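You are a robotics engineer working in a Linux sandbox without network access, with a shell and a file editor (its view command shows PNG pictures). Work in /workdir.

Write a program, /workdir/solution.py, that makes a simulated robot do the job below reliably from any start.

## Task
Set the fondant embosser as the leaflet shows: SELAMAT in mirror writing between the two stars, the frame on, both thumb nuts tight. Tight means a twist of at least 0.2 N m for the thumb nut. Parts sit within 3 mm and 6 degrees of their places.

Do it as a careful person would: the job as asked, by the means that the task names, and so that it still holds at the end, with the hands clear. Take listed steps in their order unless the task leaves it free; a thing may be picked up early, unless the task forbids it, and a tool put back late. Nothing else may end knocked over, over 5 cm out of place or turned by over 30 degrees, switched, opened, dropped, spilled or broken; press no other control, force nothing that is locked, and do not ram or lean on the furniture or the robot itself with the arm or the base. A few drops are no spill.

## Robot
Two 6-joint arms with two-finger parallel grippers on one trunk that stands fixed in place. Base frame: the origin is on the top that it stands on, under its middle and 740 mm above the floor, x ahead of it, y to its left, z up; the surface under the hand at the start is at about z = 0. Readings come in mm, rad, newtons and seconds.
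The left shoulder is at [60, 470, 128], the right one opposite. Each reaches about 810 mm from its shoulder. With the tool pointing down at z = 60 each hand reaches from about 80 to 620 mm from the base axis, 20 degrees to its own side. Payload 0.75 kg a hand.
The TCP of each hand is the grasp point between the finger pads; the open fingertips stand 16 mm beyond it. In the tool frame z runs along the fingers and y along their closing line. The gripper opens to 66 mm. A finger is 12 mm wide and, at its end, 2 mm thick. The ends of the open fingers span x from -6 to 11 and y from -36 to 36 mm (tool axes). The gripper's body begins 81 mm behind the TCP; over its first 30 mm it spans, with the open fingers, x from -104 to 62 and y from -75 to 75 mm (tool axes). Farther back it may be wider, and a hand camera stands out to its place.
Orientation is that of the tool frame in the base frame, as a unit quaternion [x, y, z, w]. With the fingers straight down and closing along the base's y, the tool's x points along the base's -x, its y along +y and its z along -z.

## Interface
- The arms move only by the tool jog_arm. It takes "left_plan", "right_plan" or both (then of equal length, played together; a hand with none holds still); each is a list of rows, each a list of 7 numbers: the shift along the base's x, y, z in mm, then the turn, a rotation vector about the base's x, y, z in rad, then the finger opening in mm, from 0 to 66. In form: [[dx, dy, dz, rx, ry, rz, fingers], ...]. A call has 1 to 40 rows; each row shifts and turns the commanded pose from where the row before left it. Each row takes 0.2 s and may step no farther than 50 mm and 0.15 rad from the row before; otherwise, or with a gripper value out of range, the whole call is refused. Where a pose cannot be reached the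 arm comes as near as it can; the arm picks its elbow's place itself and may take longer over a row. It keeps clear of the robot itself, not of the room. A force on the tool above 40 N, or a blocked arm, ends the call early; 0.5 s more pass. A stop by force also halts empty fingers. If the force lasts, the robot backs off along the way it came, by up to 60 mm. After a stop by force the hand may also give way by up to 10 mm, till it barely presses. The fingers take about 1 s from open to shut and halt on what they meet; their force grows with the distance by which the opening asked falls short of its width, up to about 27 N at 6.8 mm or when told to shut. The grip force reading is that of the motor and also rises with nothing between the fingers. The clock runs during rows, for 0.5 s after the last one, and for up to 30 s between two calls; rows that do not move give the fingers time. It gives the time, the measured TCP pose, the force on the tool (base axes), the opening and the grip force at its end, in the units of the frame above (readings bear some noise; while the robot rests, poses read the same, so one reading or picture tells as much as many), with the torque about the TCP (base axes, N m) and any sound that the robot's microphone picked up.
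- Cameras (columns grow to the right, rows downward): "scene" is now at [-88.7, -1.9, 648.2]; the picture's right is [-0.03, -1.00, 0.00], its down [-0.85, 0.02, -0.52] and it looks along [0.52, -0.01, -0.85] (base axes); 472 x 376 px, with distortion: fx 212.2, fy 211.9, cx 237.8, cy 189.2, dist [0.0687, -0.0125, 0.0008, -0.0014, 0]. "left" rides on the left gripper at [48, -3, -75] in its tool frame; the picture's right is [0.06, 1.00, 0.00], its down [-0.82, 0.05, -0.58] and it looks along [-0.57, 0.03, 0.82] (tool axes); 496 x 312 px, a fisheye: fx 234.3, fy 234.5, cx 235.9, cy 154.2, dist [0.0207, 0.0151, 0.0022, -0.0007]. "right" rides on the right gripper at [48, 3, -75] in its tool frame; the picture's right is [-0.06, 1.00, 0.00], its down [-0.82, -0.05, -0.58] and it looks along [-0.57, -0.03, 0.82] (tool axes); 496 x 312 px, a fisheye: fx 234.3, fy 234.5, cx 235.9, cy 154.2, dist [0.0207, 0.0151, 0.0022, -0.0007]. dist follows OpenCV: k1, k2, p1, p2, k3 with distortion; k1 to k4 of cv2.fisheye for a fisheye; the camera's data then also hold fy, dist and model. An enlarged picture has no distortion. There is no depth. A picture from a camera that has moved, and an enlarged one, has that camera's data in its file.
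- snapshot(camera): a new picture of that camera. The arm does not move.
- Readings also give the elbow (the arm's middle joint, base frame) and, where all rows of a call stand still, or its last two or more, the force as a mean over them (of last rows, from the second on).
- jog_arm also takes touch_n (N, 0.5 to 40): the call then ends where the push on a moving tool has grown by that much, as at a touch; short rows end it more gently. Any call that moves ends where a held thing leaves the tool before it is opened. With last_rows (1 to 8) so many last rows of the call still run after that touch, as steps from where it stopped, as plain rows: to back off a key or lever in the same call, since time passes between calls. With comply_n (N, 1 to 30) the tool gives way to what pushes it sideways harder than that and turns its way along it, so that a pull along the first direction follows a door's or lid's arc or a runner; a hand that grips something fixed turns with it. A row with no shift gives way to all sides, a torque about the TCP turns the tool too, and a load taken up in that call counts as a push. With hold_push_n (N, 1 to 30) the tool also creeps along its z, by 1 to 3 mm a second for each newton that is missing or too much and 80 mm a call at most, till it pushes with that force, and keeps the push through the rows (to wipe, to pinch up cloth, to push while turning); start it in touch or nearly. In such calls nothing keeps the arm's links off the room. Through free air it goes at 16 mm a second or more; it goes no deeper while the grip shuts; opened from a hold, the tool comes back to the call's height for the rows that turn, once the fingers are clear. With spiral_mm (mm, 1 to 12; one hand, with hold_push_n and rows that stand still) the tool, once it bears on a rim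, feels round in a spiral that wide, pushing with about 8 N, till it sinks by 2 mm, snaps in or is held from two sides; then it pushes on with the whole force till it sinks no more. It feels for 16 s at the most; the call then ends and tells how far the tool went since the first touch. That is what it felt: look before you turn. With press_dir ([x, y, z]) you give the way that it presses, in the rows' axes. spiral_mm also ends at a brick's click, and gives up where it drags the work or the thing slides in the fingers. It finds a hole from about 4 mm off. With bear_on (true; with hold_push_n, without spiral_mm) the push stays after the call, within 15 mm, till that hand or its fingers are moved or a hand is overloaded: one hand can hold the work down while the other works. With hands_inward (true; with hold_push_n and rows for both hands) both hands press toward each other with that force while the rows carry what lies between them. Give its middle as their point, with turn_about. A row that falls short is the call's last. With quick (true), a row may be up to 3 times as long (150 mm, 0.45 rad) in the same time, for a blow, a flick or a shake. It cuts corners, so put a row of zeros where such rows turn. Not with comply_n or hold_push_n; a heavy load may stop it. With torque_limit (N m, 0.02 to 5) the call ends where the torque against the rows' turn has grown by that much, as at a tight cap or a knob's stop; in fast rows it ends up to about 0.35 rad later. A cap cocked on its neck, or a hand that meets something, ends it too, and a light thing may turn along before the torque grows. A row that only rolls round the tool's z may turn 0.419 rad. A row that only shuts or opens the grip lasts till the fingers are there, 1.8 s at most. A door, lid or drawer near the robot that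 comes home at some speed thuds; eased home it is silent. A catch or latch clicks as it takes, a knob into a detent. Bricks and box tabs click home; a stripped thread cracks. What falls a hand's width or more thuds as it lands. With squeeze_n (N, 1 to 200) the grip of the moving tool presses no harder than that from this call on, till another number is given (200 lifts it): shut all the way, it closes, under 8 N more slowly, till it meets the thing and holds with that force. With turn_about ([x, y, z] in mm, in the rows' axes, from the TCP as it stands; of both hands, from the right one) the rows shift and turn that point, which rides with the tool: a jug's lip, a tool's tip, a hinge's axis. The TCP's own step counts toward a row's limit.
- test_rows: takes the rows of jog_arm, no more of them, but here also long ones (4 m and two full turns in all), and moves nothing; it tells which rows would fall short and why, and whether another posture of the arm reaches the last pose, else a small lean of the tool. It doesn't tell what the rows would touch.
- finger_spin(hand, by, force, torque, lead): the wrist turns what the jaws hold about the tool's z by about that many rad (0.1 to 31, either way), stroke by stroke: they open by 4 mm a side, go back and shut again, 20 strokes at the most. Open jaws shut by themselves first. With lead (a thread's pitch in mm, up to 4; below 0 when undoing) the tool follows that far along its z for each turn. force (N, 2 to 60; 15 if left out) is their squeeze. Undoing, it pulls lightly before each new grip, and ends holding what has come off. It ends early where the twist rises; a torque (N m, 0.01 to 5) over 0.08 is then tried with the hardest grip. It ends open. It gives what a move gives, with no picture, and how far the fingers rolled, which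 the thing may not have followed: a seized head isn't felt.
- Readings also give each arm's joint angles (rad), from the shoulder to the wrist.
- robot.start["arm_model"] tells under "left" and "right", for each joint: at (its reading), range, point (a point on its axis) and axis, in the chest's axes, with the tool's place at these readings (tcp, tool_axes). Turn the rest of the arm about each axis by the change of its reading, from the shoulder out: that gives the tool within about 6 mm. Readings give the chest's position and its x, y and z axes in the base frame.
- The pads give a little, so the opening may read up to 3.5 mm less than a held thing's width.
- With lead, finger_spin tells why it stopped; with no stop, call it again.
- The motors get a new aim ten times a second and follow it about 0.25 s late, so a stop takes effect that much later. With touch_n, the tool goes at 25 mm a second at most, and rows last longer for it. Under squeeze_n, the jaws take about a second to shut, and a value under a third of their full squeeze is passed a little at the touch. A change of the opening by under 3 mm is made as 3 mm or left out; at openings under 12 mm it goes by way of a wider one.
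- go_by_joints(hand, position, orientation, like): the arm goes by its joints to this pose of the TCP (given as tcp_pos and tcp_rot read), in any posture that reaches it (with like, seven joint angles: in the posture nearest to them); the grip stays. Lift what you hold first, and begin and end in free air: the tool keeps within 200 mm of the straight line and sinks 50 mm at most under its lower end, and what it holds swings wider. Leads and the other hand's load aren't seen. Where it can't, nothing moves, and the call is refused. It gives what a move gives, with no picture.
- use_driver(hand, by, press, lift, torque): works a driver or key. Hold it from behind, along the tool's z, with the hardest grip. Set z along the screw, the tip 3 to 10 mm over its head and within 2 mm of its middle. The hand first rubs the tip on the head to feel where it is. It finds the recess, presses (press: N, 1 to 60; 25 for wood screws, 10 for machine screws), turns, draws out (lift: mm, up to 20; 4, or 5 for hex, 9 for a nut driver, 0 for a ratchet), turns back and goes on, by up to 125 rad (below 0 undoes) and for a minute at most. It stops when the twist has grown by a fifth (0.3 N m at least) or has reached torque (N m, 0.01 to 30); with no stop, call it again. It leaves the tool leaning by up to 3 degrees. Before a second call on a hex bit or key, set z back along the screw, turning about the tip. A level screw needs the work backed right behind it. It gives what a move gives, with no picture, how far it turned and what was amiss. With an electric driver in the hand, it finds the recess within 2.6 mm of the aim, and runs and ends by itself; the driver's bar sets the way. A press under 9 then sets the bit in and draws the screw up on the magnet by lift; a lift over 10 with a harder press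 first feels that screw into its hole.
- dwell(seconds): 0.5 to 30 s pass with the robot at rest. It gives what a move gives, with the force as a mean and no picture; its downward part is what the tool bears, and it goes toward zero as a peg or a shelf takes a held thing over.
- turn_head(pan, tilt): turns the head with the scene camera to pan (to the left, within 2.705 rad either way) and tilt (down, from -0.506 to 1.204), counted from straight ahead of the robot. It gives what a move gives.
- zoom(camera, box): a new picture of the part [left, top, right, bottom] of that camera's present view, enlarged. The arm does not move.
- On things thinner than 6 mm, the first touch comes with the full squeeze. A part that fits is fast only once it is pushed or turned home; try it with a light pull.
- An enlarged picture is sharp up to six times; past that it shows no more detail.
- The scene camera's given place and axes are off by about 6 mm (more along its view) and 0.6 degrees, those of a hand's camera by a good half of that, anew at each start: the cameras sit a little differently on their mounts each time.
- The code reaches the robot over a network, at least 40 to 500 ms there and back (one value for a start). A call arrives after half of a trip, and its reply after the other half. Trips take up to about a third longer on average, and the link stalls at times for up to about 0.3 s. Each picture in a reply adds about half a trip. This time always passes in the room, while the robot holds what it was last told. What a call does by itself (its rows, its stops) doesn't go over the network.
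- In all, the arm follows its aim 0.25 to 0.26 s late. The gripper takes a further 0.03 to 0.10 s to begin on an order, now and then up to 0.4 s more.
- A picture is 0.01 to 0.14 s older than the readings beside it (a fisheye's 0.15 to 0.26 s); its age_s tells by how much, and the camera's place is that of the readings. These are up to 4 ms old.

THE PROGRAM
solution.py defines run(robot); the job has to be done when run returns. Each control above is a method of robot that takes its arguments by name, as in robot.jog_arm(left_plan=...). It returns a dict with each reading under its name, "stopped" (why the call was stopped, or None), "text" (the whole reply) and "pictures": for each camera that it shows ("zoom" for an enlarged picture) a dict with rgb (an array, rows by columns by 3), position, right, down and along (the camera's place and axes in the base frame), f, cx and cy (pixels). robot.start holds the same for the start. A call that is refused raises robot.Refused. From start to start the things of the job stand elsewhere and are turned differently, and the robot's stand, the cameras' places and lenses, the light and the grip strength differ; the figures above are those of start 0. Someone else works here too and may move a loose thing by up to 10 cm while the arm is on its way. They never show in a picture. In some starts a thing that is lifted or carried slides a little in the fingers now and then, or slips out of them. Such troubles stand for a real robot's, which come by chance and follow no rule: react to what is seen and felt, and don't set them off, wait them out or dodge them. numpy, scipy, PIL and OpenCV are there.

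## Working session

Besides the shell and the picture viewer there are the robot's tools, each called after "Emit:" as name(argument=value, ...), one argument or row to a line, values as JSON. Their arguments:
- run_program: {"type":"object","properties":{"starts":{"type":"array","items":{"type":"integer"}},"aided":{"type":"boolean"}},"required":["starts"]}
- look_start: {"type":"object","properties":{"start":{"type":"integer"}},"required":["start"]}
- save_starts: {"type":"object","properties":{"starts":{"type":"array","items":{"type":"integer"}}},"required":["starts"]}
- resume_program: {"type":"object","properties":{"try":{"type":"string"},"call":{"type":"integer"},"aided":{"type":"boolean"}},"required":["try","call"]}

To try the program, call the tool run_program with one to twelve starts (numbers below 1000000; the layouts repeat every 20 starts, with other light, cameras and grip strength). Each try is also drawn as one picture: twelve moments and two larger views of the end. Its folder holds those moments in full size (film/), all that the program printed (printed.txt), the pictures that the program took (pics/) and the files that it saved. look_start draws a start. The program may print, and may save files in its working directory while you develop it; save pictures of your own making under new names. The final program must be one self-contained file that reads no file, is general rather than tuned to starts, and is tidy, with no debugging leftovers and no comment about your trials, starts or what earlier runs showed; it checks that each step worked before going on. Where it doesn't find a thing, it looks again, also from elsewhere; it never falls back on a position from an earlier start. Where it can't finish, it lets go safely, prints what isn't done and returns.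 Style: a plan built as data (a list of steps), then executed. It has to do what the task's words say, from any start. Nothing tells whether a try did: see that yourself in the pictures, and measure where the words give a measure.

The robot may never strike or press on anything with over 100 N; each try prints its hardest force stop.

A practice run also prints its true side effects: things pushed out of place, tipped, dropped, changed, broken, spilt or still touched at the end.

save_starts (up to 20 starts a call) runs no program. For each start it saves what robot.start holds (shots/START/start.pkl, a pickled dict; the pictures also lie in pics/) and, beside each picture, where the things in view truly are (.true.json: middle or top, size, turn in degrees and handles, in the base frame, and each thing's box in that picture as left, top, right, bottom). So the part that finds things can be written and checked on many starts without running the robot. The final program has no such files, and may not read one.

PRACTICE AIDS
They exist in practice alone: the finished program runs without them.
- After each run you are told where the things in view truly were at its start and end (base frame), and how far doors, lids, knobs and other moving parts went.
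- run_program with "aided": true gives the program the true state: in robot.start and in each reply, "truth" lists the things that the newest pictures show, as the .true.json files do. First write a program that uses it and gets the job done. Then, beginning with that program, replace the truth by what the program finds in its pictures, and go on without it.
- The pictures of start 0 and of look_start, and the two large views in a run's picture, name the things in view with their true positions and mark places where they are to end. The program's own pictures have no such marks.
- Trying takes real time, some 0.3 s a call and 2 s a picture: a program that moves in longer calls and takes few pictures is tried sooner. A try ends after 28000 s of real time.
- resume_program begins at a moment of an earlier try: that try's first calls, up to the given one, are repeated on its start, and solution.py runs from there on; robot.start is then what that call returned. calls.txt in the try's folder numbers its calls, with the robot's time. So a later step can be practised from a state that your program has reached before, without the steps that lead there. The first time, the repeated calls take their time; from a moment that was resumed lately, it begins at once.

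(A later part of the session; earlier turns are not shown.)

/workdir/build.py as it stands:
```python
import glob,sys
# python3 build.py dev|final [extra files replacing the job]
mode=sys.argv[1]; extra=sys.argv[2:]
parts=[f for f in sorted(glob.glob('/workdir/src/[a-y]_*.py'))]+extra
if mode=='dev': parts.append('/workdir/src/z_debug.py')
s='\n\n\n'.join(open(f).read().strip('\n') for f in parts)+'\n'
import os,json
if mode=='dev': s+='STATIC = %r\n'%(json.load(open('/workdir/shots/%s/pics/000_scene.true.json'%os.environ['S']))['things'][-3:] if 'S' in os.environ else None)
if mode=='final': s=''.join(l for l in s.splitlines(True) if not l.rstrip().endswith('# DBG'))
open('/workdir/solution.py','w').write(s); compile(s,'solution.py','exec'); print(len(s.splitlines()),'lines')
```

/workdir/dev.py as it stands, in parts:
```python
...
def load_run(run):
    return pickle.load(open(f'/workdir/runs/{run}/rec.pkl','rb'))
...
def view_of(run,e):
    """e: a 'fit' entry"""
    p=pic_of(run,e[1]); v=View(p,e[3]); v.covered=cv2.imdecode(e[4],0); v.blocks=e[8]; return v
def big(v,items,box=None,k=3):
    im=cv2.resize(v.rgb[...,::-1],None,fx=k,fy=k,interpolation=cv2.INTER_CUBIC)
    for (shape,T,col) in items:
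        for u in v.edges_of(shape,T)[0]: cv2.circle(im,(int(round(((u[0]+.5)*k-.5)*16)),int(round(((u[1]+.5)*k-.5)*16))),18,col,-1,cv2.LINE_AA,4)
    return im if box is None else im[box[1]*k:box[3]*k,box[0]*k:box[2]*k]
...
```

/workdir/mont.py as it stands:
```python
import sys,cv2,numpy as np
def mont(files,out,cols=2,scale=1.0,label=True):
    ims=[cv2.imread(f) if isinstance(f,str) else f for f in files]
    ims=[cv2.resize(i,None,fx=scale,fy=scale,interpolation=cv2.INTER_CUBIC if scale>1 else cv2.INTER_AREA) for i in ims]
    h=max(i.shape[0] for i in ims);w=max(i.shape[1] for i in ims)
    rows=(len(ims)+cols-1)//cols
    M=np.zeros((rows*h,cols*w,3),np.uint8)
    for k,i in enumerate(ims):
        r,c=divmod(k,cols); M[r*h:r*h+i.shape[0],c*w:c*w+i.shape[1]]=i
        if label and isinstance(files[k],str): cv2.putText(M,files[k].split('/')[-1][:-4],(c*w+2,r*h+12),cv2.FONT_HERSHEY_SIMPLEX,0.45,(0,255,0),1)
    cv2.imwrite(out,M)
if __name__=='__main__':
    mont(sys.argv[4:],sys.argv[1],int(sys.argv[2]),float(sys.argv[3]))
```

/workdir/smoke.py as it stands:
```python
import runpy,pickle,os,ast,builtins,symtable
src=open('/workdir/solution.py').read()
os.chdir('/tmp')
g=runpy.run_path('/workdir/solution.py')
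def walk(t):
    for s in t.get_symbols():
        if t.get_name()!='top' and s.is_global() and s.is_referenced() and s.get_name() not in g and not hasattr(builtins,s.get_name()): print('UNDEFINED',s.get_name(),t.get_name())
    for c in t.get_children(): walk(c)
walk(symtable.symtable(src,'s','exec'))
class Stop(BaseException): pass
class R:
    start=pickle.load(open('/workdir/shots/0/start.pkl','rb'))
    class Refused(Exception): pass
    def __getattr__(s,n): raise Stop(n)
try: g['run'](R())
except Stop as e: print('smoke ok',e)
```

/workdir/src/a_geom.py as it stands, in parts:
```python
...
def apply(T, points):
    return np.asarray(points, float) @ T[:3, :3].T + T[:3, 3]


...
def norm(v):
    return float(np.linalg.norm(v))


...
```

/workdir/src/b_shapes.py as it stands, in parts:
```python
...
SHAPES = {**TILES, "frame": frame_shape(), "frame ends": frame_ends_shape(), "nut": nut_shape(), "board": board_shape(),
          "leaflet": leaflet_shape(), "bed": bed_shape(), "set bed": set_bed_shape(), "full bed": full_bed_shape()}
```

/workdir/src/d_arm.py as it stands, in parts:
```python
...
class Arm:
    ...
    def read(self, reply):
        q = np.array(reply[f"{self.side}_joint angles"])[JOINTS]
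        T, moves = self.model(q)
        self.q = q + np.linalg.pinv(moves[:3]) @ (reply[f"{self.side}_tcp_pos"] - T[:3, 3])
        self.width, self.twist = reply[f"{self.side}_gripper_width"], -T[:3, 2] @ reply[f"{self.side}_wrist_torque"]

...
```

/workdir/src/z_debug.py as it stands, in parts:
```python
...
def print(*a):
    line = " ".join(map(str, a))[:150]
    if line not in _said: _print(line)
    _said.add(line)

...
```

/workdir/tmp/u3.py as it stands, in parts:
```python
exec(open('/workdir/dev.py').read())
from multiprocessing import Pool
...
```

Emit:
run_program(
  starts=[222,233,249,252,253,254,255,256,257,258,263,265],
  aided=true,
)

```text
start 222: the program ran to its end; ended at 1592 s after 674 calls; force stops 0; side effects: none; picture: runs/052_start222/film.png
truly, at the start (base frame, mm): star tile middle [207.0, 235.0, 26.0], turned -110.0 degrees; letter t tile middle [203.0, -130.0, 26.0], turned -67.0 degrees; letter a tile middle [345.0, 225.0, 26.0], turned -87.0 degrees; letter m tile middle [345.0, -195.0, 26.0], turned -93.0 degrees; letter a tile middle [177.0, 8.0, 26.0], turned -79.0 degrees; letter l tile middle [213.0, -279.0, 26.0], turned 128.0 degrees; letter e tile middle [401.0, 367.0, 26.0], turned 108.0 degrees; letter s tile middle [281.0, 374.0, 26.0], turned -116.0 degrees; star tile middle [449.0, -349.0, 26.0], turned 142.0 degrees; clamp frame middle [425.0, 15.0, 28.0], turned -90.0 degrees; thumb nut middle [425.0, -195.0, 24.0], turned 180.0 degrees; thumb nut middle [428.0, -240.0, 24.0], turned 3.0 degrees; embosser bed middle [305.0, 15.0, 34.0], turned -90.0 degrees; embosser work board middle [325.0, 15.0, 12.0], turned -90.0 degrees; fondant embosser leaflet middle [605.0, 60.0, 133.0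], turned -87.0 degrees
truly, at the end (base frame, mm): star tile middle [313.0, -82.0, 43.0], turned 88.0 degrees; letter t tile middle [305.0, 89.0, 38.0], turned -90.0 degrees; letter a tile middle [305.0, 15.0, 38.0], turned -90.0 degrees; letter m tile middle [305.0, 39.0, 38.0], turned -90.0 degrees; letter a tile middle [305.0, 64.0, 38.0], turned -90.0 degrees; letter l tile middle [305.0, -10.0, 38.0], turned -90.0 degrees; letter e tile middle [304.0, -34.0, 38.0], turned -90.0 degrees; letter s tile middle [305.0, -58.0, 38.0], turned -89.0 degrees; star tile middle [305.0, 113.0, 38.0], turned 90.0 degrees; clamp frame middle [426.0, 15.0, 28.0], turned -90.0 degrees; thumb nut middle [425.0, -195.0, 24.0], turned 180.0 degrees; thumb nut middle [428.0, -240.0, 24.0], turned 3.0 degrees
seat the * in pocket 1: the part has slipped out of the fingers
seat the T in pocket 2: the part has slipped out of the fingers
seat the E in pocket 7: the part has slipped out of the fingers
seat the * in pocket 9: the part has slipped out of the fingers
seat the * in pocket 9: the part is not where it was
seat the * in pocket 9: the part is nowhere to be seen
Not done: seat the * in pocket 9; survey the row of tiles
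calls 674 pictures 312 cpu 458

start 233: the program ran to its end; ended at 695 s after 406 calls; force stops 0; side effects: none; picture: runs/052_start233/film.png
truly, at the start (base frame, mm): star tile middle [225.0, 73.0, 26.0], turned -3.0 degrees; letter t tile middle [269.0, -397.0, 26.0], turned 133.0 degrees; letter a tile middle [395.0, 161.0, 26.0], turned 150.0 degrees; letter m tile middle [371.0, -206.0, 26.0], turned 171.0 degrees; letter a tile middle [234.0, 5.0, 26.0], turned 89.0 degrees; letter l tile middle [202.0, -136.0, 26.0], turned -26.0 degrees; letter e tile middle [397.0, 322.0, 26.0], turned 154.0 degrees; letter s tile middle [325.0, 296.0, 26.0], turned -141.0 degrees; star tile middle [374.0, -338.0, 26.0], turned -120.0 degrees; clamp frame middle [425.0, -35.0, 28.0], turned -90.0 degrees; thumb nut middle [425.0, -245.0, 24.0], turned 180.0 degrees; thumb nut middle [440.0, -298.0, 24.0], turned 88.0 degrees; embosser bed middle [305.0, -35.0, 34.0], turned -90.0 degrees; embosser work board middle [325.0, -35.0, 12.0], turned -90.0 degrees; fondant embosser leaflet middle [636.0, -61.0, 133.0], turned -98.0 degrees
truly, at the end (base frame, mm): star tile middle [304.0, 63.0, 38.0], turned -90.0 degrees; letter t tile middle [305.0, 39.0, 38.0], turned -90.0 degrees; letter a tile middle [304.0, -35.0, 38.0], turned -90.0 degrees; letter m tile middle [305.0, -10.0, 38.0], turned -89.0 degrees; letter a tile middle [305.0, 14.0, 38.0], turned -91.0 degrees; letter l tile middle [304.0, -60.0, 38.0], turned -90.0 degrees; letter e tile middle [304.0, -84.0, 38.0], turned -90.0 degrees; letter s tile middle [305.0, -109.0, 38.0], turned -90.0 degrees; star tile middle [304.0, -134.0, 38.0], turned -90.0 degrees; clamp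 frame middle [425.0, -35.0, 28.0], turned -90.0 degrees; thumb nut middle [425.0, -245.0, 24.0], turned 180.0 degrees; thumb nut middle [440.0, -298.0, 24.0], turned 88.0 degrees
seat the * in pocket 1: the part has slipped out of the fingers
seat the T in pocket 2: the part has slipped out of the fingers
seat the M in pocket 4: the part has slipped out of the fingers
seat the E in pocket 7: the part has slipped out of the fingers
The embosser is set.
calls 406 pictures 173 cpu 105

start 249: the program ran to its end; ended at 833 s after 449 calls; force stops 0; side effects: none; picture: runs/052_start249/film.png
truly, at the start (base frame, mm): star tile middle [270.0, 320.0, 26.0], turned -146.0 degrees; letter t tile middle [203.0, -134.0, 26.0], turned -167.0 degrees; letter a tile middle [370.0, 51.0, 26.0], turned 174.0 degrees; letter m tile middle [347.0, -228.0, 26.0], turned -93.0 degrees; letter a tile middle [202.0, 21.0, 26.0], turned 119.0 degrees; letter l tile middle [217.0, -213.0, 26.0], turned 47.0 degrees; letter e tile middle [394.0, 317.0, 26.0], turned -97.0 degrees; letter s tile middle [452.0, 259.0, 26.0], turned -157.0 degrees; star tile middle [381.0, -373.0, 26.0], turned 168.0 degrees; clamp frame middle [425.0, -35.0, 28.0], turned -90.0 degrees; thumb nut middle [407.0, -252.0, 24.0], turned 123.0 degrees; thumb nut middle [423.0, -320.0, 24.0], turned 59.0 degrees; embosser bed middle [305.0, -35.0, 34.0], turned -90.0 degrees; embosser work board middle [325.0, -35.0, 12.0], turned -90.0 degrees; fondant embosser leaflet middle [620.0, 1.0, 133.0], turned -94.0 degrees
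truly, at the end (base frame, mm): star tile middle [305.0, 64.0, 38.0], turned -90.0 degrees; letter t tile middle [304.0, 39.0, 38.0], turned -90.0 degrees; letter a tile middle [305.0, 14.0, 38.0], turned -90.0 degrees; letter m tile middle [305.0, -10.0, 38.0], turned -90.0 degrees; letter a tile middle [305.0, -35.0, 38.0], turned -90.0 degrees; letter l tile middle [305.0, -60.0, 38.0], turned -89.0 degrees; letter e tile middle [305.0, -84.0, 38.0], turned -90.0 degrees; letter s tile middle [305.0, -108.0, 38.0], turned -90.0 degrees; star tile middle [305.0, -133.0, 38.0], turned -90.0 degrees; clamp frame middle [425.0, -35.0, 28.0], turned -90.0 degrees; thumb nut middle [407.0, -252.0, 24.0], turned 123.0 degrees; thumb nut middle [423.0, -320.0, 24.0], turned 59.0 degrees
seat the T in pocket 2: the part has slipped out of the fingers
seat the M in pocket 4: the part has slipped out of the fingers
seat the L in pocket 6: the part has slipped out of the fingers
seat the E in pocket 7: the part has slipped out of the fingers
The embosser is set.
calls 449 pictures 184 cpu 157

start 252: the program ran to its end; ended at 1064 s after 453 calls; force stops 0; side effects: none; picture: runs/052_start252/film.png
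truly, at the start (base frame, mm): star tile middle [209.0, 120.0, 26.0], turned 118.0 degrees; letter t tile middle [265.0, -260.0, 26.0], turned -142.0 degrees; letter a tile middle [284.0, 162.0, 26.0], turned 166.0 degrees; letter m tile middle [316.0, -231.0, 26.0], turned -26.0 degrees; letter a tile middle [191.0, 28.0, 26.0], turned -34.0 degrees; letter l tile middle [207.0, -363.0, 26.0], turned -28.0 degrees; letter e tile middle [329.0, 321.0, 26.0], turned -13.0 degrees; letter s tile middle [278.0, 335.0, 26.0], turned -24.0 degrees; star tile middle [396.0, -408.0, 26.0], turned 86.0 degrees; clamp frame middle [425.0, -35.0, 28.0], turned -90.0 degrees; thumb nut middle [425.0, -245.0, 24.0], turned 180.0 degrees; thumb nut middle [425.0, -310.0, 24.0], turned 180.0 degrees; embosser bed middle [305.0, -35.0, 34.0], turned -90.0 degrees; embosser work board middle [325.0, -35.0, 12.0], turned -90.0 degrees; fondant embosser leaflet middle [603.0, -37.0, 133.0], turned -92.0 degrees
truly, at the end (base frame, mm): star tile middle [305.0, 63.0, 38.0], turned 90.0 degrees; letter t tile middle [305.0, 38.0, 38.0], turned -90.0 degrees; letter a tile middle [305.0, -35.0, 38.0], turned -90.0 degrees; letter m tile middle [306.0, -10.0, 38.0], turned -90.0 degrees; letter a tile middle [305.0, 14.0, 38.0], turned -91.0 degrees; letter l tile middle [305.0, -60.0, 38.0], turned -90.0 degrees; letter e tile middle [306.0, 8.0, 62.0], turned -71.0 degrees; letter s tile middle [278.0, 335.0, 26.0], turned -24.0 degrees; star tile middle [396.0, -408.0, 26.0], turned 86.0 degrees; clamp frame middle [425.0, -35.0, 28.0], turned -90.0 degrees; thumb nut middle [425.0, -245.0, 24.0], turned 180.0 degrees; thumb nut middle [425.0, -310.0, 24.0], turned 180.0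 degrees; embosser bed middle [305.0, -35.0, 34.0], turned -90.0 degrees
seat the * in pocket 1: the part has slipped out of the fingers
seat the L in pocket 6: the part has slipped out of the fingers
seat the E in pocket 7: the part has slipped out of the fingers
seat the E in pocket 7: the part is not where it was
seat the E in pocket 7: no hand can bring the part
seat the E in pocket 7: the part is nowhere to be seen
Not done: seat the E in pocket 7; seat the S in pocket 8; seat the * in pocket 9; survey the row of tiles
calls 453 pictures 211 cpu 322

start 253: the program ran to its end; ended at 1893 s after 619 calls; force stops 0; side effects: none; picture: runs/052_start253/film.png
truly, at the start (base frame, mm): star tile middle [225.0, 73.0, 26.0], turned -3.0 degrees; letter t tile middle [269.0, -397.0, 26.0], turned 133.0 degrees; letter a tile middle [395.0, 161.0, 26.0], turned 150.0 degrees; letter m tile middle [371.0, -206.0, 26.0], turned 171.0 degrees; letter a tile middle [234.0, 5.0, 26.0], turned 89.0 degrees; letter l tile middle [202.0, -136.0, 26.0], turned -26.0 degrees; letter e tile middle [397.0, 322.0, 26.0], turned 154.0 degrees; letter s tile middle [325.0, 296.0, 26.0], turned -141.0 degrees; star tile middle [374.0, -338.0, 26.0], turned -120.0 degrees; clamp frame middle [425.0, -35.0, 28.0], turned -90.0 degrees; thumb nut middle [425.0, -245.0, 24.0], turned 180.0 degrees; thumb nut middle [440.0, -298.0, 24.0], turned 88.0 degrees; embosser bed middle [305.0, -35.0, 34.0], turned -90.0 degrees; embosser work board middle [325.0, -35.0, 12.0], turned -90.0 degrees; fondant embosser leaflet middle [636.0, -61.0, 133.0], turned -98.0 degrees
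truly, at the end (base frame, mm): star tile middle [305.0, 63.0, 38.0], turned 90.0 degrees; letter t tile middle [305.0, 39.0, 38.0], turned -90.0 degrees; letter a tile middle [305.0, 13.0, 38.0], turned -90.0 degrees; letter m tile middle [305.0, -10.0, 38.0], turned -90.0 degrees; letter a tile middle [49.0, 39.0, 10.0], turned -162.0 degrees; letter l tile middle [202.0, -136.0, 26.0], turned -26.0 degrees; letter e tile middle [397.0, 322.0, 26.0], turned 154.0 degrees; letter s tile middle [325.0, 296.0, 26.0], turned -141.0 degrees; star tile middle [374.0, -338.0, 26.0], turned -120.0 degrees; clamp frame middle [426.0, -35.0, 28.0], turned -89.0 degrees; thumb nut middle [425.0, -245.0, 24.0], turned 180.0 degrees; thumb nut middle [440.0, -298.0, 24.0], turned 88.0 degrees; embosser bed middle [305.0, -35.0, 34.0], turned -90.0 degrees
seat the * in pocket 1: the part has slipped out of the fingers
seat the A in pocket 3: the part has slipped out of the fingers
seat the M in pocket 4: the part has slipped out of the fingers
seat the M in pocket 4: the part is not where it was
seat the A in pocket 5: the part is nowhere to be seen
Not done: seat the A in pocket 5; seat the L in pocket 6; seat the E in pocket 7; seat the S in pocket 8; seat the * in pocket 9; survey the row of ti
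calls 619 pictures 361 cpu 974

start 254: the program ran to its end; ended at 783 s after 464 calls; force stops 0; side effects: none; picture: runs/052_start254/film.png
truly, at the start (base frame, mm): star tile middle [159.0, 84.0, 19.0], turned -130.0 degrees; letter t tile middle [241.0, -396.0, 26.0], turned 16.0 degrees; letter a tile middle [345.0, 175.0, 26.0], turned -87.0 degrees; letter m tile middle [304.0, -249.0, 26.0], turned 167.0 degrees; letter a tile middle [204.0, 195.0, 26.0], turned -154.0 degrees; letter l tile middle [202.0, -321.0, 26.0], turned 42.0 degrees; letter e tile middle [444.0, 228.0, 26.0], turned 74.0 degrees; letter s tile middle [314.0, 293.0, 26.0], turned -146.0 degrees; star tile middle [287.0, -406.0, 26.0], turned -9.0 degrees; clamp frame middle [425.0, -35.0, 28.0], turned -90.0 degrees; thumb nut middle [425.0, -245.0, 24.0], turned 180.0 degrees; thumb nut middle [425.0, -310.0, 24.0], turned 180.0 degrees; embosser bed middle [305.0, -35.0, 34.0], turned -90.0 degrees; embosser work board middle [325.0, -35.0, 12.0], turned -90.0 degrees; fondant embosser leaflet middle [614.0, -136.0, 133.0], turned -93.0 degrees
truly, at the end (base frame, mm): star tile middle [306.0, 63.0, 38.0], turned 90.0 degrees; letter t tile middle [306.0, 38.0, 38.0], turned -90.0 degrees; letter a tile middle [305.0, 14.0, 38.0], turned -89.0 degrees; letter m tile middle [306.0, -11.0, 38.0], turned -90.0 degrees; letter a tile middle [305.0, -35.0, 38.0], turned -90.0 degrees; letter l tile middle [305.0, -60.0, 38.0], turned -90.0 degrees; letter e tile middle [304.0, -84.0, 38.0], turned -90.0 degrees; letter s tile middle [305.0, -108.0, 38.0], turned -90.0 degrees; star tile middle [305.0, -133.0, 38.0], turned 90.0 degrees; clamp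 frame middle [425.0, -35.0, 28.0], turned -90.0 degrees; thumb nut middle [425.0, -245.0, 24.0], turned 180.0 degrees; thumb nut middle [425.0, -310.0, 24.0], turned 180.0 degrees; fondant embosser leaflet middle [614.0, -136.0, 133.0], turned -93.0 degrees
seat the A in pocket 3: the part has slipped out of the fingers
seat the M in pocket 4: the part has slipped out of the fingers
seat the A in pocket 5: the part has slipped out of the fingers
seat the E in pocket 7: the part has slipped out of the fingers
The embosser is set.
calls 464 pictures 196 cpu 111

start 255: the program ran to its end; ended at 966 s after 533 calls; force stops 0; side effects: none; picture: runs/052_start255/film.png
truly, at the start (base frame, mm): star tile middle [256.0, 297.0, 26.0], turned -1.0 degrees; letter t tile middle [231.0, -336.0, 26.0], turned 11.0 degrees; letter a tile middle [414.0, 157.0, 26.0], turned -81.0 degrees; letter m tile middle [345.0, -245.0, 26.0], turned -93.0 degrees; letter a tile middle [160.0, 212.0, 19.0], turned 89.0 degrees; letter l tile middle [197.0, -184.0, 26.0], turned -162.0 degrees; letter e tile middle [311.0, 298.0, 26.0], turned -101.0 degrees; letter s tile middle [321.0, 214.0, 26.0], turned 8.0 degrees; star tile middle [391.0, -405.0, 26.0], turned 62.0 degrees; clamp frame middle [425.0, -35.0, 28.0], turned -90.0 degrees; thumb nut middle [425.0, -245.0, 24.0], turned 180.0 degrees; thumb nut middle [425.0, -310.0, 24.0], turned 180.0 degrees; embosser bed middle [305.0, -35.0, 34.0], turned -90.0 degrees; embosser work board middle [325.0, -35.0, 12.0], turned -90.0 degrees; fondant embosser leaflet middle [596.0, -4.0, 133.0], turned -90.0 degrees
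truly, at the end (base frame, mm): star tile middle [305.0, 63.0, 38.0], turned 90.0 degrees; letter t tile middle [304.0, 38.0, 38.0], turned -90.0 degrees; letter a tile middle [305.0, 14.0, 38.0], turned -90.0 degrees; letter m tile middle [305.0, -11.0, 38.0], turned -89.0 degrees; letter a tile middle [306.0, -35.0, 38.0], turned -90.0 degrees; letter l tile middle [305.0, -60.0, 38.0], turned -90.0 degrees; letter e tile middle [306.0, -83.0, 38.0], turned -90.0 degrees; letter s tile middle [304.0, -109.0, 38.0], turned -90.0 degrees; star tile middle [305.0, -134.0, 38.0], turned 90.0 degrees; clamp frame middle [425.0, -35.0, 28.0], turned -90.0 degrees; thumb nut middle [425.0, -245.0, 24.0], turned 180.0 degrees; thumb nut middle [425.0, -310.0, 24.0], turned 180.0 degrees; embosser bed middle [305.0, -35.0, 34.0], turned -90.0 degrees
seat the * in pocket 1: the part has slipped out of the fingers
seat the M in pocket 4: the part has slipped out of the fingers
seat the A in pocket 5: the part has slipped out of the fingers
seat the * in pocket 9: the part has slipped out of the fingers
The embosser is set.
calls 533 pictures 214 cpu 145

start 256: the program ran to its end; ended at 948 s after 492 calls; force stops 0; side effects: none; picture: runs/052_start256/film.png
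truly, at the start (base frame, mm): star tile middle [179.0, 129.0, 26.0], turned -62.0 degrees; letter t tile middle [210.0, -155.0, 26.0], turned -21.0 degrees; letter a tile middle [462.0, 115.0, 26.0], turned -96.0 degrees; letter m tile middle [345.0, -295.0, 26.0], turned -93.0 degrees; letter a tile middle [202.0, -211.0, 26.0], turned 86.0 degrees; letter l tile middle [193.0, -343.0, 26.0], turned 139.0 degrees; letter e tile middle [457.0, 202.0, 26.0], turned 123.0 degrees; letter s tile middle [349.0, 152.0, 26.0], turned -87.0 degrees; star tile middle [304.0, -458.0, 26.0], turned -72.0 degrees; clamp frame middle [425.0, -85.0, 28.0], turned -90.0 degrees; thumb nut middle [425.0, -295.0, 24.0], turned 180.0 degrees; thumb nut middle [425.0, -360.0, 24.0], turned 180.0 degrees; embosser bed middle [305.0, -85.0, 34.0], turned -90.0 degrees; embosser work board middle [325.0, -85.0, 12.0], turned -90.0 degrees; fondant embosser leaflet middle [596.0, -69.0, 133.0], turned -91.0 degrees
truly, at the end (base frame, mm): star tile middle [305.0, 13.0, 38.0], turned -90.0 degrees; letter t tile middle [304.0, -12.0, 38.0], turned -90.0 degrees; letter a tile middle [305.0, -86.0, 38.0], turned -90.0 degrees; letter m tile middle [305.0, -61.0, 38.0], turned -91.0 degrees; letter a tile middle [305.0, -37.0, 38.0], turned -90.0 degrees; letter l tile middle [305.0, -110.0, 38.0], turned -90.0 degrees; letter e tile middle [305.0, -134.0, 38.0], turned -89.0 degrees; letter s tile middle [305.0, -159.0, 38.0], turned -90.0 degrees; star tile middle [305.0, -184.0, 38.0], turned -90.0 degrees; clamp frame middle [425.0, -85.0, 28.0], turned -90.0 degrees; thumb nut middle [425.0, -295.0, 24.0], turned 180.0 degrees; thumb nut middle [425.0, -360.0, 24.0], turned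 180.0 degrees; embosser bed middle [305.0, -85.0, 34.0], turned -90.0 degrees; embosser work board middle [325.0, -85.0, 12.0], turned -90.0 degrees
seat the * in pocket 1: the part has slipped out of the fingers
seat the A in pocket 3: the part has slipped out of the fingers
seat the M in pocket 4: the part has slipped out of the fingers
seat the A in pocket 5: the part is not where it was
seat the S in pocket 8: the part has slipped out of the fingers
The embosser is set.
calls 492 pictures 205 cpu 195

start 257: the program ran to its end; ended at 2261 s after 777 calls; force stops 0; side effects: none; picture: runs/052_start257/film.png
truly, at the start (base frame, mm): star tile middle [177.0, 102.0, 26.0], turned 175.0 degrees; letter t tile middle [219.0, -22.0, 26.0], turned 82.0 degrees; letter a tile middle [301.0, 231.0, 26.0], turned 94.0 degrees; letter m tile middle [330.0, -176.0, 26.0], turned 179.0 degrees; letter a tile middle [234.0, 126.0, 26.0], turned -19.0 degrees; letter l tile middle [201.0, -161.0, 26.0], turned 38.0 degrees; letter e tile middle [506.0, 298.0, 10.0], turned 135.0 degrees; letter s tile middle [399.0, 374.0, 26.0], turned 55.0 degrees; star tile middle [442.0, -357.0, 26.0], turned 81.0 degrees; clamp frame middle [425.0, 15.0, 28.0], turned -90.0 degrees; thumb nut middle [429.0, -176.0, 24.0], turned -135.0 degrees; thumb nut middle [425.0, -241.0, 24.0], turned 60.0 degrees; embosser bed middle [305.0, 15.0, 34.0], turned -90.0 degrees; embosser work board middle [325.0, 15.0, 12.0], turned -90.0 degrees; fondant embosser leaflet middle [602.0, 54.0, 133.0], turned -94.0 degrees
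truly, at the end (base frame, mm): star tile middle [406.0, 294.0, 26.0], turned 134.0 degrees; letter t tile middle [305.0, 88.0, 38.0], turned -90.0 degrees; letter a tile middle [305.0, 64.0, 38.0], turned -90.0 degrees; letter m tile middle [306.0, 40.0, 38.0], turned -90.0 degrees; letter a tile middle [66.0, 16.0, 10.0], turned -45.0 degrees; letter l tile middle [201.0, -161.0, 26.0], turned 38.0 degrees; letter e tile middle [359.0, -252.0, 26.0], turned -1.0 degrees; letter s tile middle [399.0, 374.0, 26.0], turned 55.0 degrees; star tile middle [305.0, 114.0, 38.0], turned 90.0 degrees; clamp frame middle [425.0, 15.0, 28.0], turned -90.0 degrees; thumb nut middle [429.0, -176.0, 24.0], turned -135.0 degrees; thumb nut middle [425.0, -241.0, 24.0], turned 60.0 degrees
seat the * in pocket 1: the part has slipped out of the fingers
seat the T in pocket 2: the part has slipped out of the fingers
seat the T in pocket 2: the part is not where it was
seat the A in pocket 3: the part has slipped out of the fingers
seat the M in pocket 4: the part has slipped out of the fingers
seat the A in pocket 5: the part is nowhere to be seen
Not done: seat the A in pocket 5; seat the L in pocket 6; seat the E in pocket 7; seat the S in pocket 8; seat the * in pocket 9; survey the row of ti
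calls 777 pictures 406 cpu 1015

start 258: the program ran to its end; ended at 992 s after 416 calls; force stops 0; side effects: none; picture: runs/052_start258/film.png
truly, at the start (base frame, mm): star tile middle [177.0, 167.0, 26.0], turned 26.0 degrees; letter t tile middle [229.0, -64.0, 26.0], turned -169.0 degrees; letter a tile middle [379.0, 147.0, 26.0], turned -104.0 degrees; letter m tile middle [285.0, -248.0, 26.0], turned 92.0 degrees; letter a tile middle [197.0, 66.0, 26.0], turned -93.0 degrees; letter l tile middle [156.0, -134.0, 18.0], turned -101.0 degrees; letter e tile middle [397.0, 294.0, 26.0], turned -87.0 degrees; letter s tile middle [311.0, 295.0, 26.0], turned 156.0 degrees; star tile middle [291.0, -363.0, 26.0], turned -51.0 degrees; clamp frame middle [425.0, -35.0, 28.0], turned -90.0 degrees; thumb nut middle [425.0, -245.0, 24.0], turned -180.0 degrees; thumb nut middle [425.0, -310.0, 24.0], turned -180.0 degrees; embosser bed middle [305.0, -35.0, 34.0], turned -90.0 degrees; embosser work board middle [325.0, -35.0, 12.0], turned -90.0 degrees; fondant embosser leaflet middle [612.0, -64.0, 133.0], turned -90.0 degrees
truly, at the end (base frame, mm): star tile middle [305.0, 63.0, 38.0], turned 90.0 degrees; letter t tile middle [304.0, 39.0, 38.0], turned -90.0 degrees; letter a tile middle [378.0, 6.0, 27.0], turned -82.0 degrees; letter m tile middle [305.0, -10.0, 38.0], turned -89.0 degrees; letter a tile middle [305.0, 14.0, 38.0], turned -90.0 degrees; letter l tile middle [156.0, -134.0, 18.0], turned -101.0 degrees; letter e tile middle [397.0, 294.0, 26.0], turned -87.0 degrees; letter s tile middle [311.0, 295.0, 26.0], turned 155.0 degrees; star tile middle [291.0, -363.0, 26.0], turned -52.0 degrees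; clamp frame middle [425.0, -35.0, 28.0], turned -90.0 degrees; thumb nut middle [425.0, -245.0, 24.0], turned 180.0 degrees; thumb nut middle [425.0, -310.0, 24.0], turned 180.0 degrees
seat the * in pocket 1: the part has slipped out of the fingers
seat the T in pocket 2: the part has slipped out of the fingers
seat the A in pocket 5: the part has slipped out of the fingers
seat the A in pocket 5: the part is not where it was
seat the A in pocket 5: no hand can bring the part
Not done: seat the A in pocket 5; seat the L in pocket 6; seat the E in pocket 7; seat the S in pocket 8; seat the * in pocket 9; survey the row of ti
calls 416 pictures 223 cpu 408

start 263: the program ran to its end; ended at 987 s after 566 calls; force stops 0; side effects: none; picture: runs/052_start263/film.png
truly, at the start (base frame, mm): star tile middle [230.0, 279.0, 26.0], turned -94.0 degrees; letter t tile middle [162.0, -291.0, 20.0], turned -117.0 degrees; letter a tile middle [372.0, -38.0, 26.0], turned 179.0 degrees; letter m tile middle [312.0, -243.0, 26.0], turned 110.0 degrees; letter a tile middle [182.0, 22.0, 26.0], turned -135.0 degrees; letter l tile middle [273.0, -362.0, 26.0], turned -111.0 degrees; letter e tile middle [347.0, 187.0, 26.0], turned -77.0 degrees; letter s tile middle [501.0, 231.0, 10.0], turned -5.0 degrees; star tile middle [353.0, -339.0, 26.0], turned -31.0 degrees; clamp frame middle [425.0, -35.0, 28.0], turned -90.0 degrees; thumb nut middle [435.0, -223.0, 24.0], turned -10.0 degrees; thumb nut middle [425.0, -310.0, 24.0], turned -180.0 degrees; embosser bed middle [305.0, -35.0, 34.0], turned -90.0 degrees; embosser work board middle [325.0, -35.0, 12.0], turned -90.0 degrees; fondant embosser leaflet middle [626.0, -63.0, 133.0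], turned -80.0 degrees
truly, at the end (base frame, mm): star tile middle [305.0, 63.0, 38.0], turned -90.0 degrees; letter t tile middle [306.0, 38.0, 38.0], turned -90.0 degrees; letter a tile middle [305.0, 14.0, 38.0], turned -90.0 degrees; letter m tile middle [304.0, -11.0, 38.0], turned -90.0 degrees; letter a tile middle [306.0, -35.0, 38.0], turned -90.0 degrees; letter l tile middle [305.0, -60.0, 38.0], turned -89.0 degrees; letter e tile middle [306.0, -84.0, 38.0], turned -90.0 degrees; letter s tile middle [305.0, -109.0, 38.0], turned 90.0 degrees; star tile middle [305.0, -133.0, 38.0], turned -90.0 degrees; clamp frame middle [425.0, -35.0, 28.0], turned -90.0 degrees; thumb nut middle [435.0, -223.0, 24.0], turned -10.0 degrees; thumb nut middle [425.0, -310.0, 24.0], turned -180.0 degrees; embosser bed middle [305.0, -35.0, 34.0], turned -90.0 degrees
seat the * in pocket 1: the part has slipped out of the fingers
seat the T in pocket 2: the part has slipped out of the fingers
seat the M in pocket 4: the part has slipped out of the fingers
seat the A in pocket 5: the part has slipped out of the fingers
The embosser is set.
calls 566 pictures 228 cpu 209

start 265: the program ran to its end; ended at 985 s after 485 calls; force stops 0; side effects: none; picture: runs/052_start265/film.png
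truly, at the start (base frame, mm): star tile middle [242.0, 301.0, 26.0], turned 173.0 degrees; letter t tile middle [186.0, -279.0, 26.0], turned -146.0 degrees; letter a tile middle [371.0, 36.0, 26.0], turned -173.0 degrees; letter m tile middle [315.0, -249.0, 26.0], turned 8.0 degrees; letter a tile middle [158.0, 130.0, 19.0], turned 77.0 degrees; letter l tile middle [212.0, -383.0, 26.0], turned 150.0 degrees; letter e tile middle [289.0, 265.0, 26.0], turned 93.0 degrees; letter s tile middle [322.0, 217.0, 26.0], turned 56.0 degrees; star tile middle [288.0, -390.0, 26.0], turned -28.0 degrees; clamp frame middle [425.0, -35.0, 28.0], turned -90.0 degrees; thumb nut middle [425.0, -245.0, 24.0], turned 180.0 degrees; thumb nut middle [425.0, -310.0, 24.0], turned 180.0 degrees; embosser bed middle [305.0, -35.0, 34.0], turned -90.0 degrees; embosser work board middle [325.0, -35.0, 12.0], turned -90.0 degrees; fondant embosser leaflet middle [612.0, -69.0, 133.0], turned -95.0 degrees
truly, at the end (base frame, mm): star tile middle [305.0, 63.0, 38.0], turned 90.0 degrees; letter t tile middle [305.0, 38.0, 38.0], turned -90.0 degrees; letter a tile middle [304.0, 14.0, 38.0], turned -90.0 degrees; letter m tile middle [305.0, -10.0, 38.0], turned -91.0 degrees; letter a tile middle [305.0, -35.0, 38.0], turned -90.0 degrees; letter l tile middle [305.0, -60.0, 38.0], turned -90.0 degrees; letter e tile middle [306.0, -84.0, 38.0], turned -90.0 degrees; letter s tile middle [305.0, -109.0, 38.0], turned 90.0 degrees; star tile middle [305.0, -133.0, 38.0], turned -90.0 degrees; clamp frame middle [426.0, -35.0, 28.0], turned -91.0 degrees; thumb nut middle [425.0, -245.0, 24.0], turned -180.0 degrees; thumb nut middle [425.0, -310.0, 24.0], turned -180.0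 degrees; embosser bed middle [305.0, -35.0, 34.0], turned -90.0 degrees
seat the A in pocket 3: the part has slipped out of the fingers
seat the M in pocket 4: the part has slipped out of the fingers
seat the A in pocket 5: the part has slipped out of the fingers
seat the E in pocket 7: the part has slipped out of the fingers
The embosser is set.
calls 485 pictures 193 cpu 189
```

```bash
cd /workdir && python3 build.py final && python3 smoke.py; for s in 222 252 258; do echo "=== $s"; n=$(grep -n "slipped" runs/052_start$s/notes.txt | tail -1 | cut -d: -f1); sed -n "$n,\$p" runs/052_start$s/notes.txt | grep -vE "nut|^bed|^frame|CALL|STEP free|STEP survey|  seat . True" | cut -c1-150 | head -42; done
```

```text
1947 lines
smoke ok jog_arm
=== 222
TROUBLE the part has slipped out of the fingers 
  peak ? 0.54 [[326. -80.  26.]]
  found ? 1.15 ('?', 1, 0.94, 1) ('?', 91, 1.02, 0) ('?', 179, 1.21, 0) ('?', 43, 1.14, 7)
STEP seat the * in pocket 9 495 1084.1
  reconsider ? ? 0.62 [ -1.02  -6.83   0.16  -1.04 -12.24 171.12]
  see ? 497 0.48 [-0.86 -6.63  1.67 -1.55  0.82 -3.91]
TROUBLE the part is not where it was 
  peak ? 0.55 [[326. -80.  26.]]
  found ? 1.15 ('?', 1, 0.94, 1) ('?', 90, 1.12, 0) ('?', 180, 1.21, 0) ('?', 77, 1.14, 0)
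STEP seat the * in pocket 9 515 1111.3
  reconsider ? ? 0.66 [ -1.69  -6.23  -1.73  21.17 -14.8  170.37]
  see ? 517 0.66 [ 0.02 -0.02  0.17 -0.16  0.02  0.08]
  read T False
  see ? 518 0.63 [ 0.    0.08  0.01  0.04  0.03 -0.03]
  bed 518 0.85 [-0.56 -0.34  0.08  0.06 -0.05  0.02]
STEP seat the * in pocket 9 518 1130.8
leg ? left False [312.16 -83.12  49.46] tilt 162.82 [207.75   0.    24.  ] lean 135.0 34
  reconsider ? ? 0.66 [  0.38   9.67 -10.14   1.54   0.33  -2.18]
  see ? 521 0.41 [ 2.98  4.42 -1.9   0.33  0.18  0.77]
  peak ? 0.31 [[ 176. -204.   26.]]
  found ? 0.65 ('?', 0, 0.38, 2) ('?', 90, 0.56, 1) ('?', 180, 0.55, 0) ('?', 117, 0.77, 2)
  peak ? 0.28 [[ 178. -130.   26.]]
  found ? 0.64 ('?', 1, 0.54, 2) ('?', 90, 0.62, 0) ('?', 179, 0.61, 0) ('?', 74, 0.76, 2)
  peak ? 0.22 [[ 178. -188.   26.]]
  found * 0.65 ('?', 0, 0.4, 3) ('?', 90, 0.56, 4) ('?', 180, 0.54, 0) ('*', 117, 0.77, 7)
  peak ? 0.22 [[ 178. -220.   26.]]
  found ? 0.61 ('?', 0, 0.35, 1) ('?', 90, 0.52, 3) ('?', 180, 0.5, 0) ('?', 154, 0.73, 0)
  peak ? 0.19 [[ 546. -150.   26.]]
  found ? 0.77 ('?', 0, 0.68, 3) ('?', 90, 0.63, 0) ('?', 179, 0.66, 0) ('?', 22, 0.89, 2)
  peak ? 0.15 [[298. 206.  26.]]
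  found ? 0.47 ('?', 0, 0.3, 0) ('?', 90, 0.34, 0) ('?', 180, 0.53, 0) ('?', 68, 0.53, 3)
  peak ? 0.16 [[ 318. -162.   26.]]
  found ? 0.61 ('?', 0, 0.61, 17) ('?', 90, 0.44, 0) ('?', 180, 0.45, 0) ('?', 76, 0.59, 0)
  peak ? 0.22 [[516. 240.  26.]]
  found ? 0.52 ('?', 0, 0.52, 0) ('?', 90, 0.51, 1) ('?', 180, 0.49, 0) ('?', 60, 0.56, 0)
  peak ? 0.17 [[524. 226.  26.]]
  found ? 0.53 ('?', 0, 0.53, 1) ('?', 90, 0.49, 0) ('?', 180, 0.24, 0) ('?', 51, 0.58, 0)
  peak ? 0.16 [[ 298. -162.   26.]]
  found ? 0.34 ('?', 0, 0.32, 7) ('?', 90, 0.37, 1) ('?', 180, 0.4, 0) ('?', 70, 0.44, 1)
  peak ? 0.1 [[508. 254.  26.]]
  found ? 0.5 ('?', 0, 0.5, 1) ('?', 90, 0.44, 15) ('?', 180, 0.32, 0) ('?', 66, 0.58, 0)
  peak ? 0.21 [[ 422. -148.   26.]]
=== 252
TROUBLE the part has slipped out of the fingers 
  peak ? 0.81 [[ 398. -424.   26.]]
  found * 1.6 ('*', 1, 1.6, 20)
  peak ? 0.68 [[288. 332.  26.]]
  found S 1.38 ('S', 1, 1.38, 17)
  peak ? 0.24 [[350.  -2.  26.]]
  found ? 0.78 ('?', 0, 0.78, 14) ('?', 90, 0.67, 0) ('?', 180, 0.5, 0) ('?', 41, 0.77, 0)
STEP seat the E in pocket 7 299 580.6
  reconsider ? ? 0.56 [  -5.64   -2.96  -12.19   -2.59   -2.69 -179.33]
  see ? 301 0.51 [-3.52 -4.48  1.35  4.43 -0.01  1.09]
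TROUBLE the part is not where it was 
  peak ? 0.81 [[ 398. -424.   26.]]
  found * 1.6 ('*', 1, 1.6, 20)
  peak ? 0.68 [[288. 332.  26.]]
  found S 1.38 ('S', 1, 1.38, 16)
  peak ? 0.26 [[350.   0.  26.]]
  found ? 0.72 ('?', 0, 0.72, 13) ('?', 90, 0.6, 0) ('?', 180, 0.63, 0) ('?', 42, 0.78, 3)
STEP seat the E in pocket 7 314 604.0
  reconsider ? ? 0.56 [ -4.06  -4.67 -10.54  -2.87   5.81 179.48]
  see ? 316 0.45 [-6.07  2.02  1.31 -0.88 -0.02  0.91]
  peak ? 0.34 [[ 172. -180.   26.]]
  found ? 0.79 ('?', 0, 0.32, 0) ('?', 90, 0.58, 3) ('?', 180, 0.53, 0) ('?', 133, 0.91, 1)
  peak ? 0.25 [[ 174. -164.   26.]]
  found ? 0.77 ('?', 1, 0.4, 0) ('?', 90, 0.53, 3) ('?', 180, 0.5, 0) ('?', 103, 0.89, 0)
  peak ? 0.21 [[ 174. -196.   26.]]
  found ? 0.64 ('?', 0, 0.33, 2) ('?', 89, 0.55, 4) ('?', 180, 0.51, 0) ('?', 128, 0.76, 5)
  peak ? 0.15 [[ 126. -150.   26.]]
  found ? 0.39 ('?', 0, 0.34, 2) ('?', 90, 0.4, 1) ('?', 180, 0.45, 0) ('?', 105, 0.47, 1)
  peak ? 0.1 [[ 312. -226.   26.]]
  found ? 0.57 ('?', 0, 0.57, 8) ('?', 90, 0.37, 0) ('?', 180, 0.03, 0) ('?', 41, 0.59, 0)
  peak ? 0.59 [[ 552. -154.   26.]]
  found ? 1.16 ('?', 1, 1.16, 3) ('?', 90, 0.99, 1) ('?', 180, 0.72, 0) ('?', 20, 1.14, 5)
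  peak ? 0.52 [[ 510. -234.   26.]]
  found ? 0.98 ('?', 0, 0.91, 5) ('?', 90, 1.04, 2) ('?', 180, 0.98, 0) ('?', 99, 1.07, 1)
  peak ? 0.48 [[ 518. -220.   26.]]
  found ? 1.0 ('?', 0, 0.89, 5) ('?', 90, 1.06, 2) ('?', 180, 0.97, 0) ('?', 82, 1.09, 2)
  peak ? 0.46 [[ 526. -204.   26.]]
  found ? 0.84 ('?', 0, 0.84, 11) ('?', 90, 0.88, 1) ('?', 179, 0.86, 0) ('?', 88, 0.94, 0)
STEP seat the E in pocket 7 324 664.2
  see ? 326 0.64 [-0.4  -2.66 -1.08 -0.03 -4.71  2.47]
  read M False
STEP seat the E in pocket 7 326 683.4
=== 258
TROUBLE the part has slipped out of the fingers 
  peak ? 0.8 [[ 302. -360.   26.]]
  found * 1.78 ('*', 1, 1.78, 29)
  peak ? 0.65 [[322. 306.  26.]]
  found S 1.43 ('S', 2, 1.43, 17)
  peak ? 0.63 [[412. 304.  26.]]
  found E 1.16 ('E', 0, 1.16, 10) ('?', 91, 0.64, 0) ('?', 180, 0.82, 0) ('E', 5, 1.2, 11)
  peak ? 0.52 [[388.  14.  26.]]
  found ? 0.91 ('?', 1, 0.91, 1) ('?', 88, 0.84, 0) ('?', 178, 0.9, 2) ('?', 14, 1.03, 4)
  peak ? 0.5 [[ 162. -126.   26.]]
  found L 1.43 ('L', 0, 1.2, 10) ('?', 90, 1.08, 3) ('?', 179, 1.4, 0) ('L', 28, 1.55, 19)
STEP seat the A in pocket 5 296 575.6
leg ? left False [393.18  15.03  18.55] tilt 14.11 [220.   0.  14.] lean 25.0 20
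  reconsider ? ? 0.56 [ -7.13  -1.67 -10.23   0.74  -4.41   0.87]
  see ? 298 0.5 [-4.87  0.82 -1.93  7.34 -0.92  0.08]
  peak ? 0.53 [[386.  14.  26.]]
  found ? 1.18 ('?', 1, 1.15, 5) ('?', 90, 1.05, 3) ('?', 179, 1.24, 0) ('?', 27, 1.18, 3)
  peak ? 0.48 [[386.  80.  26.]]
  found ? 0.87 ('?', 1, 0.87, 3) ('?', 90, 0.84, 4) ('?', 179, 0.73, 0) ('?', 58, 0.96, 5)
  peak ? 0.33 [[382. -54.  26.]]
  found ? 0.78 ('?', 0, 0.76, 20) ('?', 90, 0.83, 0) ('?', 180, 0.84, 0) ('?', 53, 0.9, 0)
STEP seat the A in pocket 5 299 610.8
leg ? right False [388.62  14.68  35.2 ] tilt 179.03 [ 229.98 -130.21   38.83] lean 165.0 20
  reconsider ? ? 0.63 [ -3.94  -0.73   2.47 -17.93  -8.74 178.63]
  see ? 302 0.64 [ 0.02  0.   -0.    0.01 -0.08  0.03]
  read T False
STEP seat the A in pocket 5 302 651.9
leg ? right False [384.7   13.96  37.67] tilt 168.12 [ 229.13 -132.37   41.86] lean 165.0 34
  reconsider ? ? 0.74 [  -1.37    0.23    0.35   32.93    8.02 -176.59]
  see ? 304 0.75 [ 0.01 -0.   -0.04  0.06  0.21  0.01]
  read T False
STEP seat the A in pocket 5 304 678.8
leg ? right False [383.35  14.18  37.97] tilt 169.89 [ 231.49 -128.44   41.35] lean 165.0 34
  reconsider ? ? 0.77 [ 0.03 -0.16  1.83 -4.54 -1.32 -0.71]
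  see ? 306 0.7 [-0.27  0.41  1.19  0.52 -0.08  0.15]
  read T False
  see ? 308 0.47 [ 0.01  0.19 -1.31 -0.58 -0.19 -0.15]
TROUBLE the part is not where it was 
  peak ? 0.8 [[ 302. -360.   26.]]
  found * 1.79 ('*', 1, 1.79, 30)
  peak ? 0.66 [[322. 306.  26.]]
  found S 1.43 ('S', 2, 1.43, 17)
```

```bash
cd /workdir && cat > tmp/u1.py <<'E'
exec(open('/workdir/dev.py').read())
ims=[]
for run,ns in (('052_start222',(497,517,521)),('052_start252',(301,316)),('052_start258',(298,302,304,308))):
    R=load_run(run)
    truth={e[1]:e[4]['truth'] for e in R if e[0]=='call' and e[4].get('truth')}
    for n in ns:
        e=[e for e in R if e[0]=='fit' and e[1]==n][0]
        v=view_of(run,e); sh=SHAPES[e[2]]; T=e[5]
        tr=truth.get(n) or truth.get(n-1)
        print(run,n,apply(T,12*Z),min([x for x in tr if 'tile' in x['name']],key=lambda x:norm(apply(T,12*Z)-x['centre'])))
        b=big(v,[(sh,T,(0,0,255))],None,1)
        cv2.putText(b,f'{run[-3:]} {n}',(2,14),0,0.5,(0,0,255),1)
        ims+=[b]
mont(ims,'m.png',3,1.0)
E
PYTHONPATH=$PYTHONPATH:. python3 tmp/u1.py
```

```text
052_start222 497 [313.91 -76.75  39.13] {'name': 'star tile', 'centre': [313.0, -82.0, 43.0], 'size': [20.0, 34.0, 24.0], 'yaw': 88.0, 'tilt': 104, 'foot_top_z': [21.0, 64.0]}
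052_start222 517 [314.01 -76.81  38.94] {'name': 'star tile', 'centre': [313.0, -82.0, 43.0], 'size': [20.0, 34.0, 24.0], 'yaw': 88.0, 'tilt': 104, 'foot_top_z': [21.0, 64.0]}
052_start222 521 [309.36 -80.96  38.  ] {'name': 'star tile', 'centre': [313.0, -82.0, 43.0], 'size': [20.0, 34.0, 24.0], 'yaw': 88.0, 'tilt': 104, 'foot_top_z': [21.0, 64.0]}
052_start252 301 [311.8   -2.48  63.01] {'name': 'letter e tile', 'centre': [306.0, 8.0, 62.0], 'size': [20.0, 34.0, 24.0], 'yaw': -71.0, 'tilt': 50, 'foot_top_z': [46.0, 77.0]}
052_start252 316 [311.69  -2.46  63.24] {'name': 'letter e tile', 'centre': [306.0, 8.0, 62.0], 'size': [20.0, 34.0, 24.0], 'yaw': -71.0, 'tilt': 50, 'foot_top_z': [46.0, 77.0]}
052_start258 298 [395.4   16.93  30.19] {'name': 'letter a tile', 'centre': [378.0, 6.0, 27.0], 'size': [20.0, 34.0, 24.0], 'yaw': -82.0, 'tilt': 159, 'foot_top_z': [10.0, 44.0]}
052_start258 302 [388.78  14.81  23.2 ] {'name': 'letter a tile', 'centre': [378.0, 6.0, 27.0], 'size': [20.0, 34.0, 24.0], 'yaw': -82.0, 'tilt': 159, 'foot_top_z': [10.0, 44.0]}
052_start258 304 [386.95  14.99  25.92] {'name': 'letter a tile', 'centre': [378.0, 6.0, 27.0], 'size': [20.0, 34.0, 24.0], 'yaw': -82.0, 'tilt': 159, 'foot_top_z': [10.0, 44.0]}
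052_start258 308 [385.51  13.63  29.26] {'name': 'letter a tile', 'centre': [378.0, 6.0, 27.0], 'size': [20.0, 34.0, 24.0], 'yaw': -82.0, 'tilt': 159, 'foot_top_z': [10.0, 44.0]}
```

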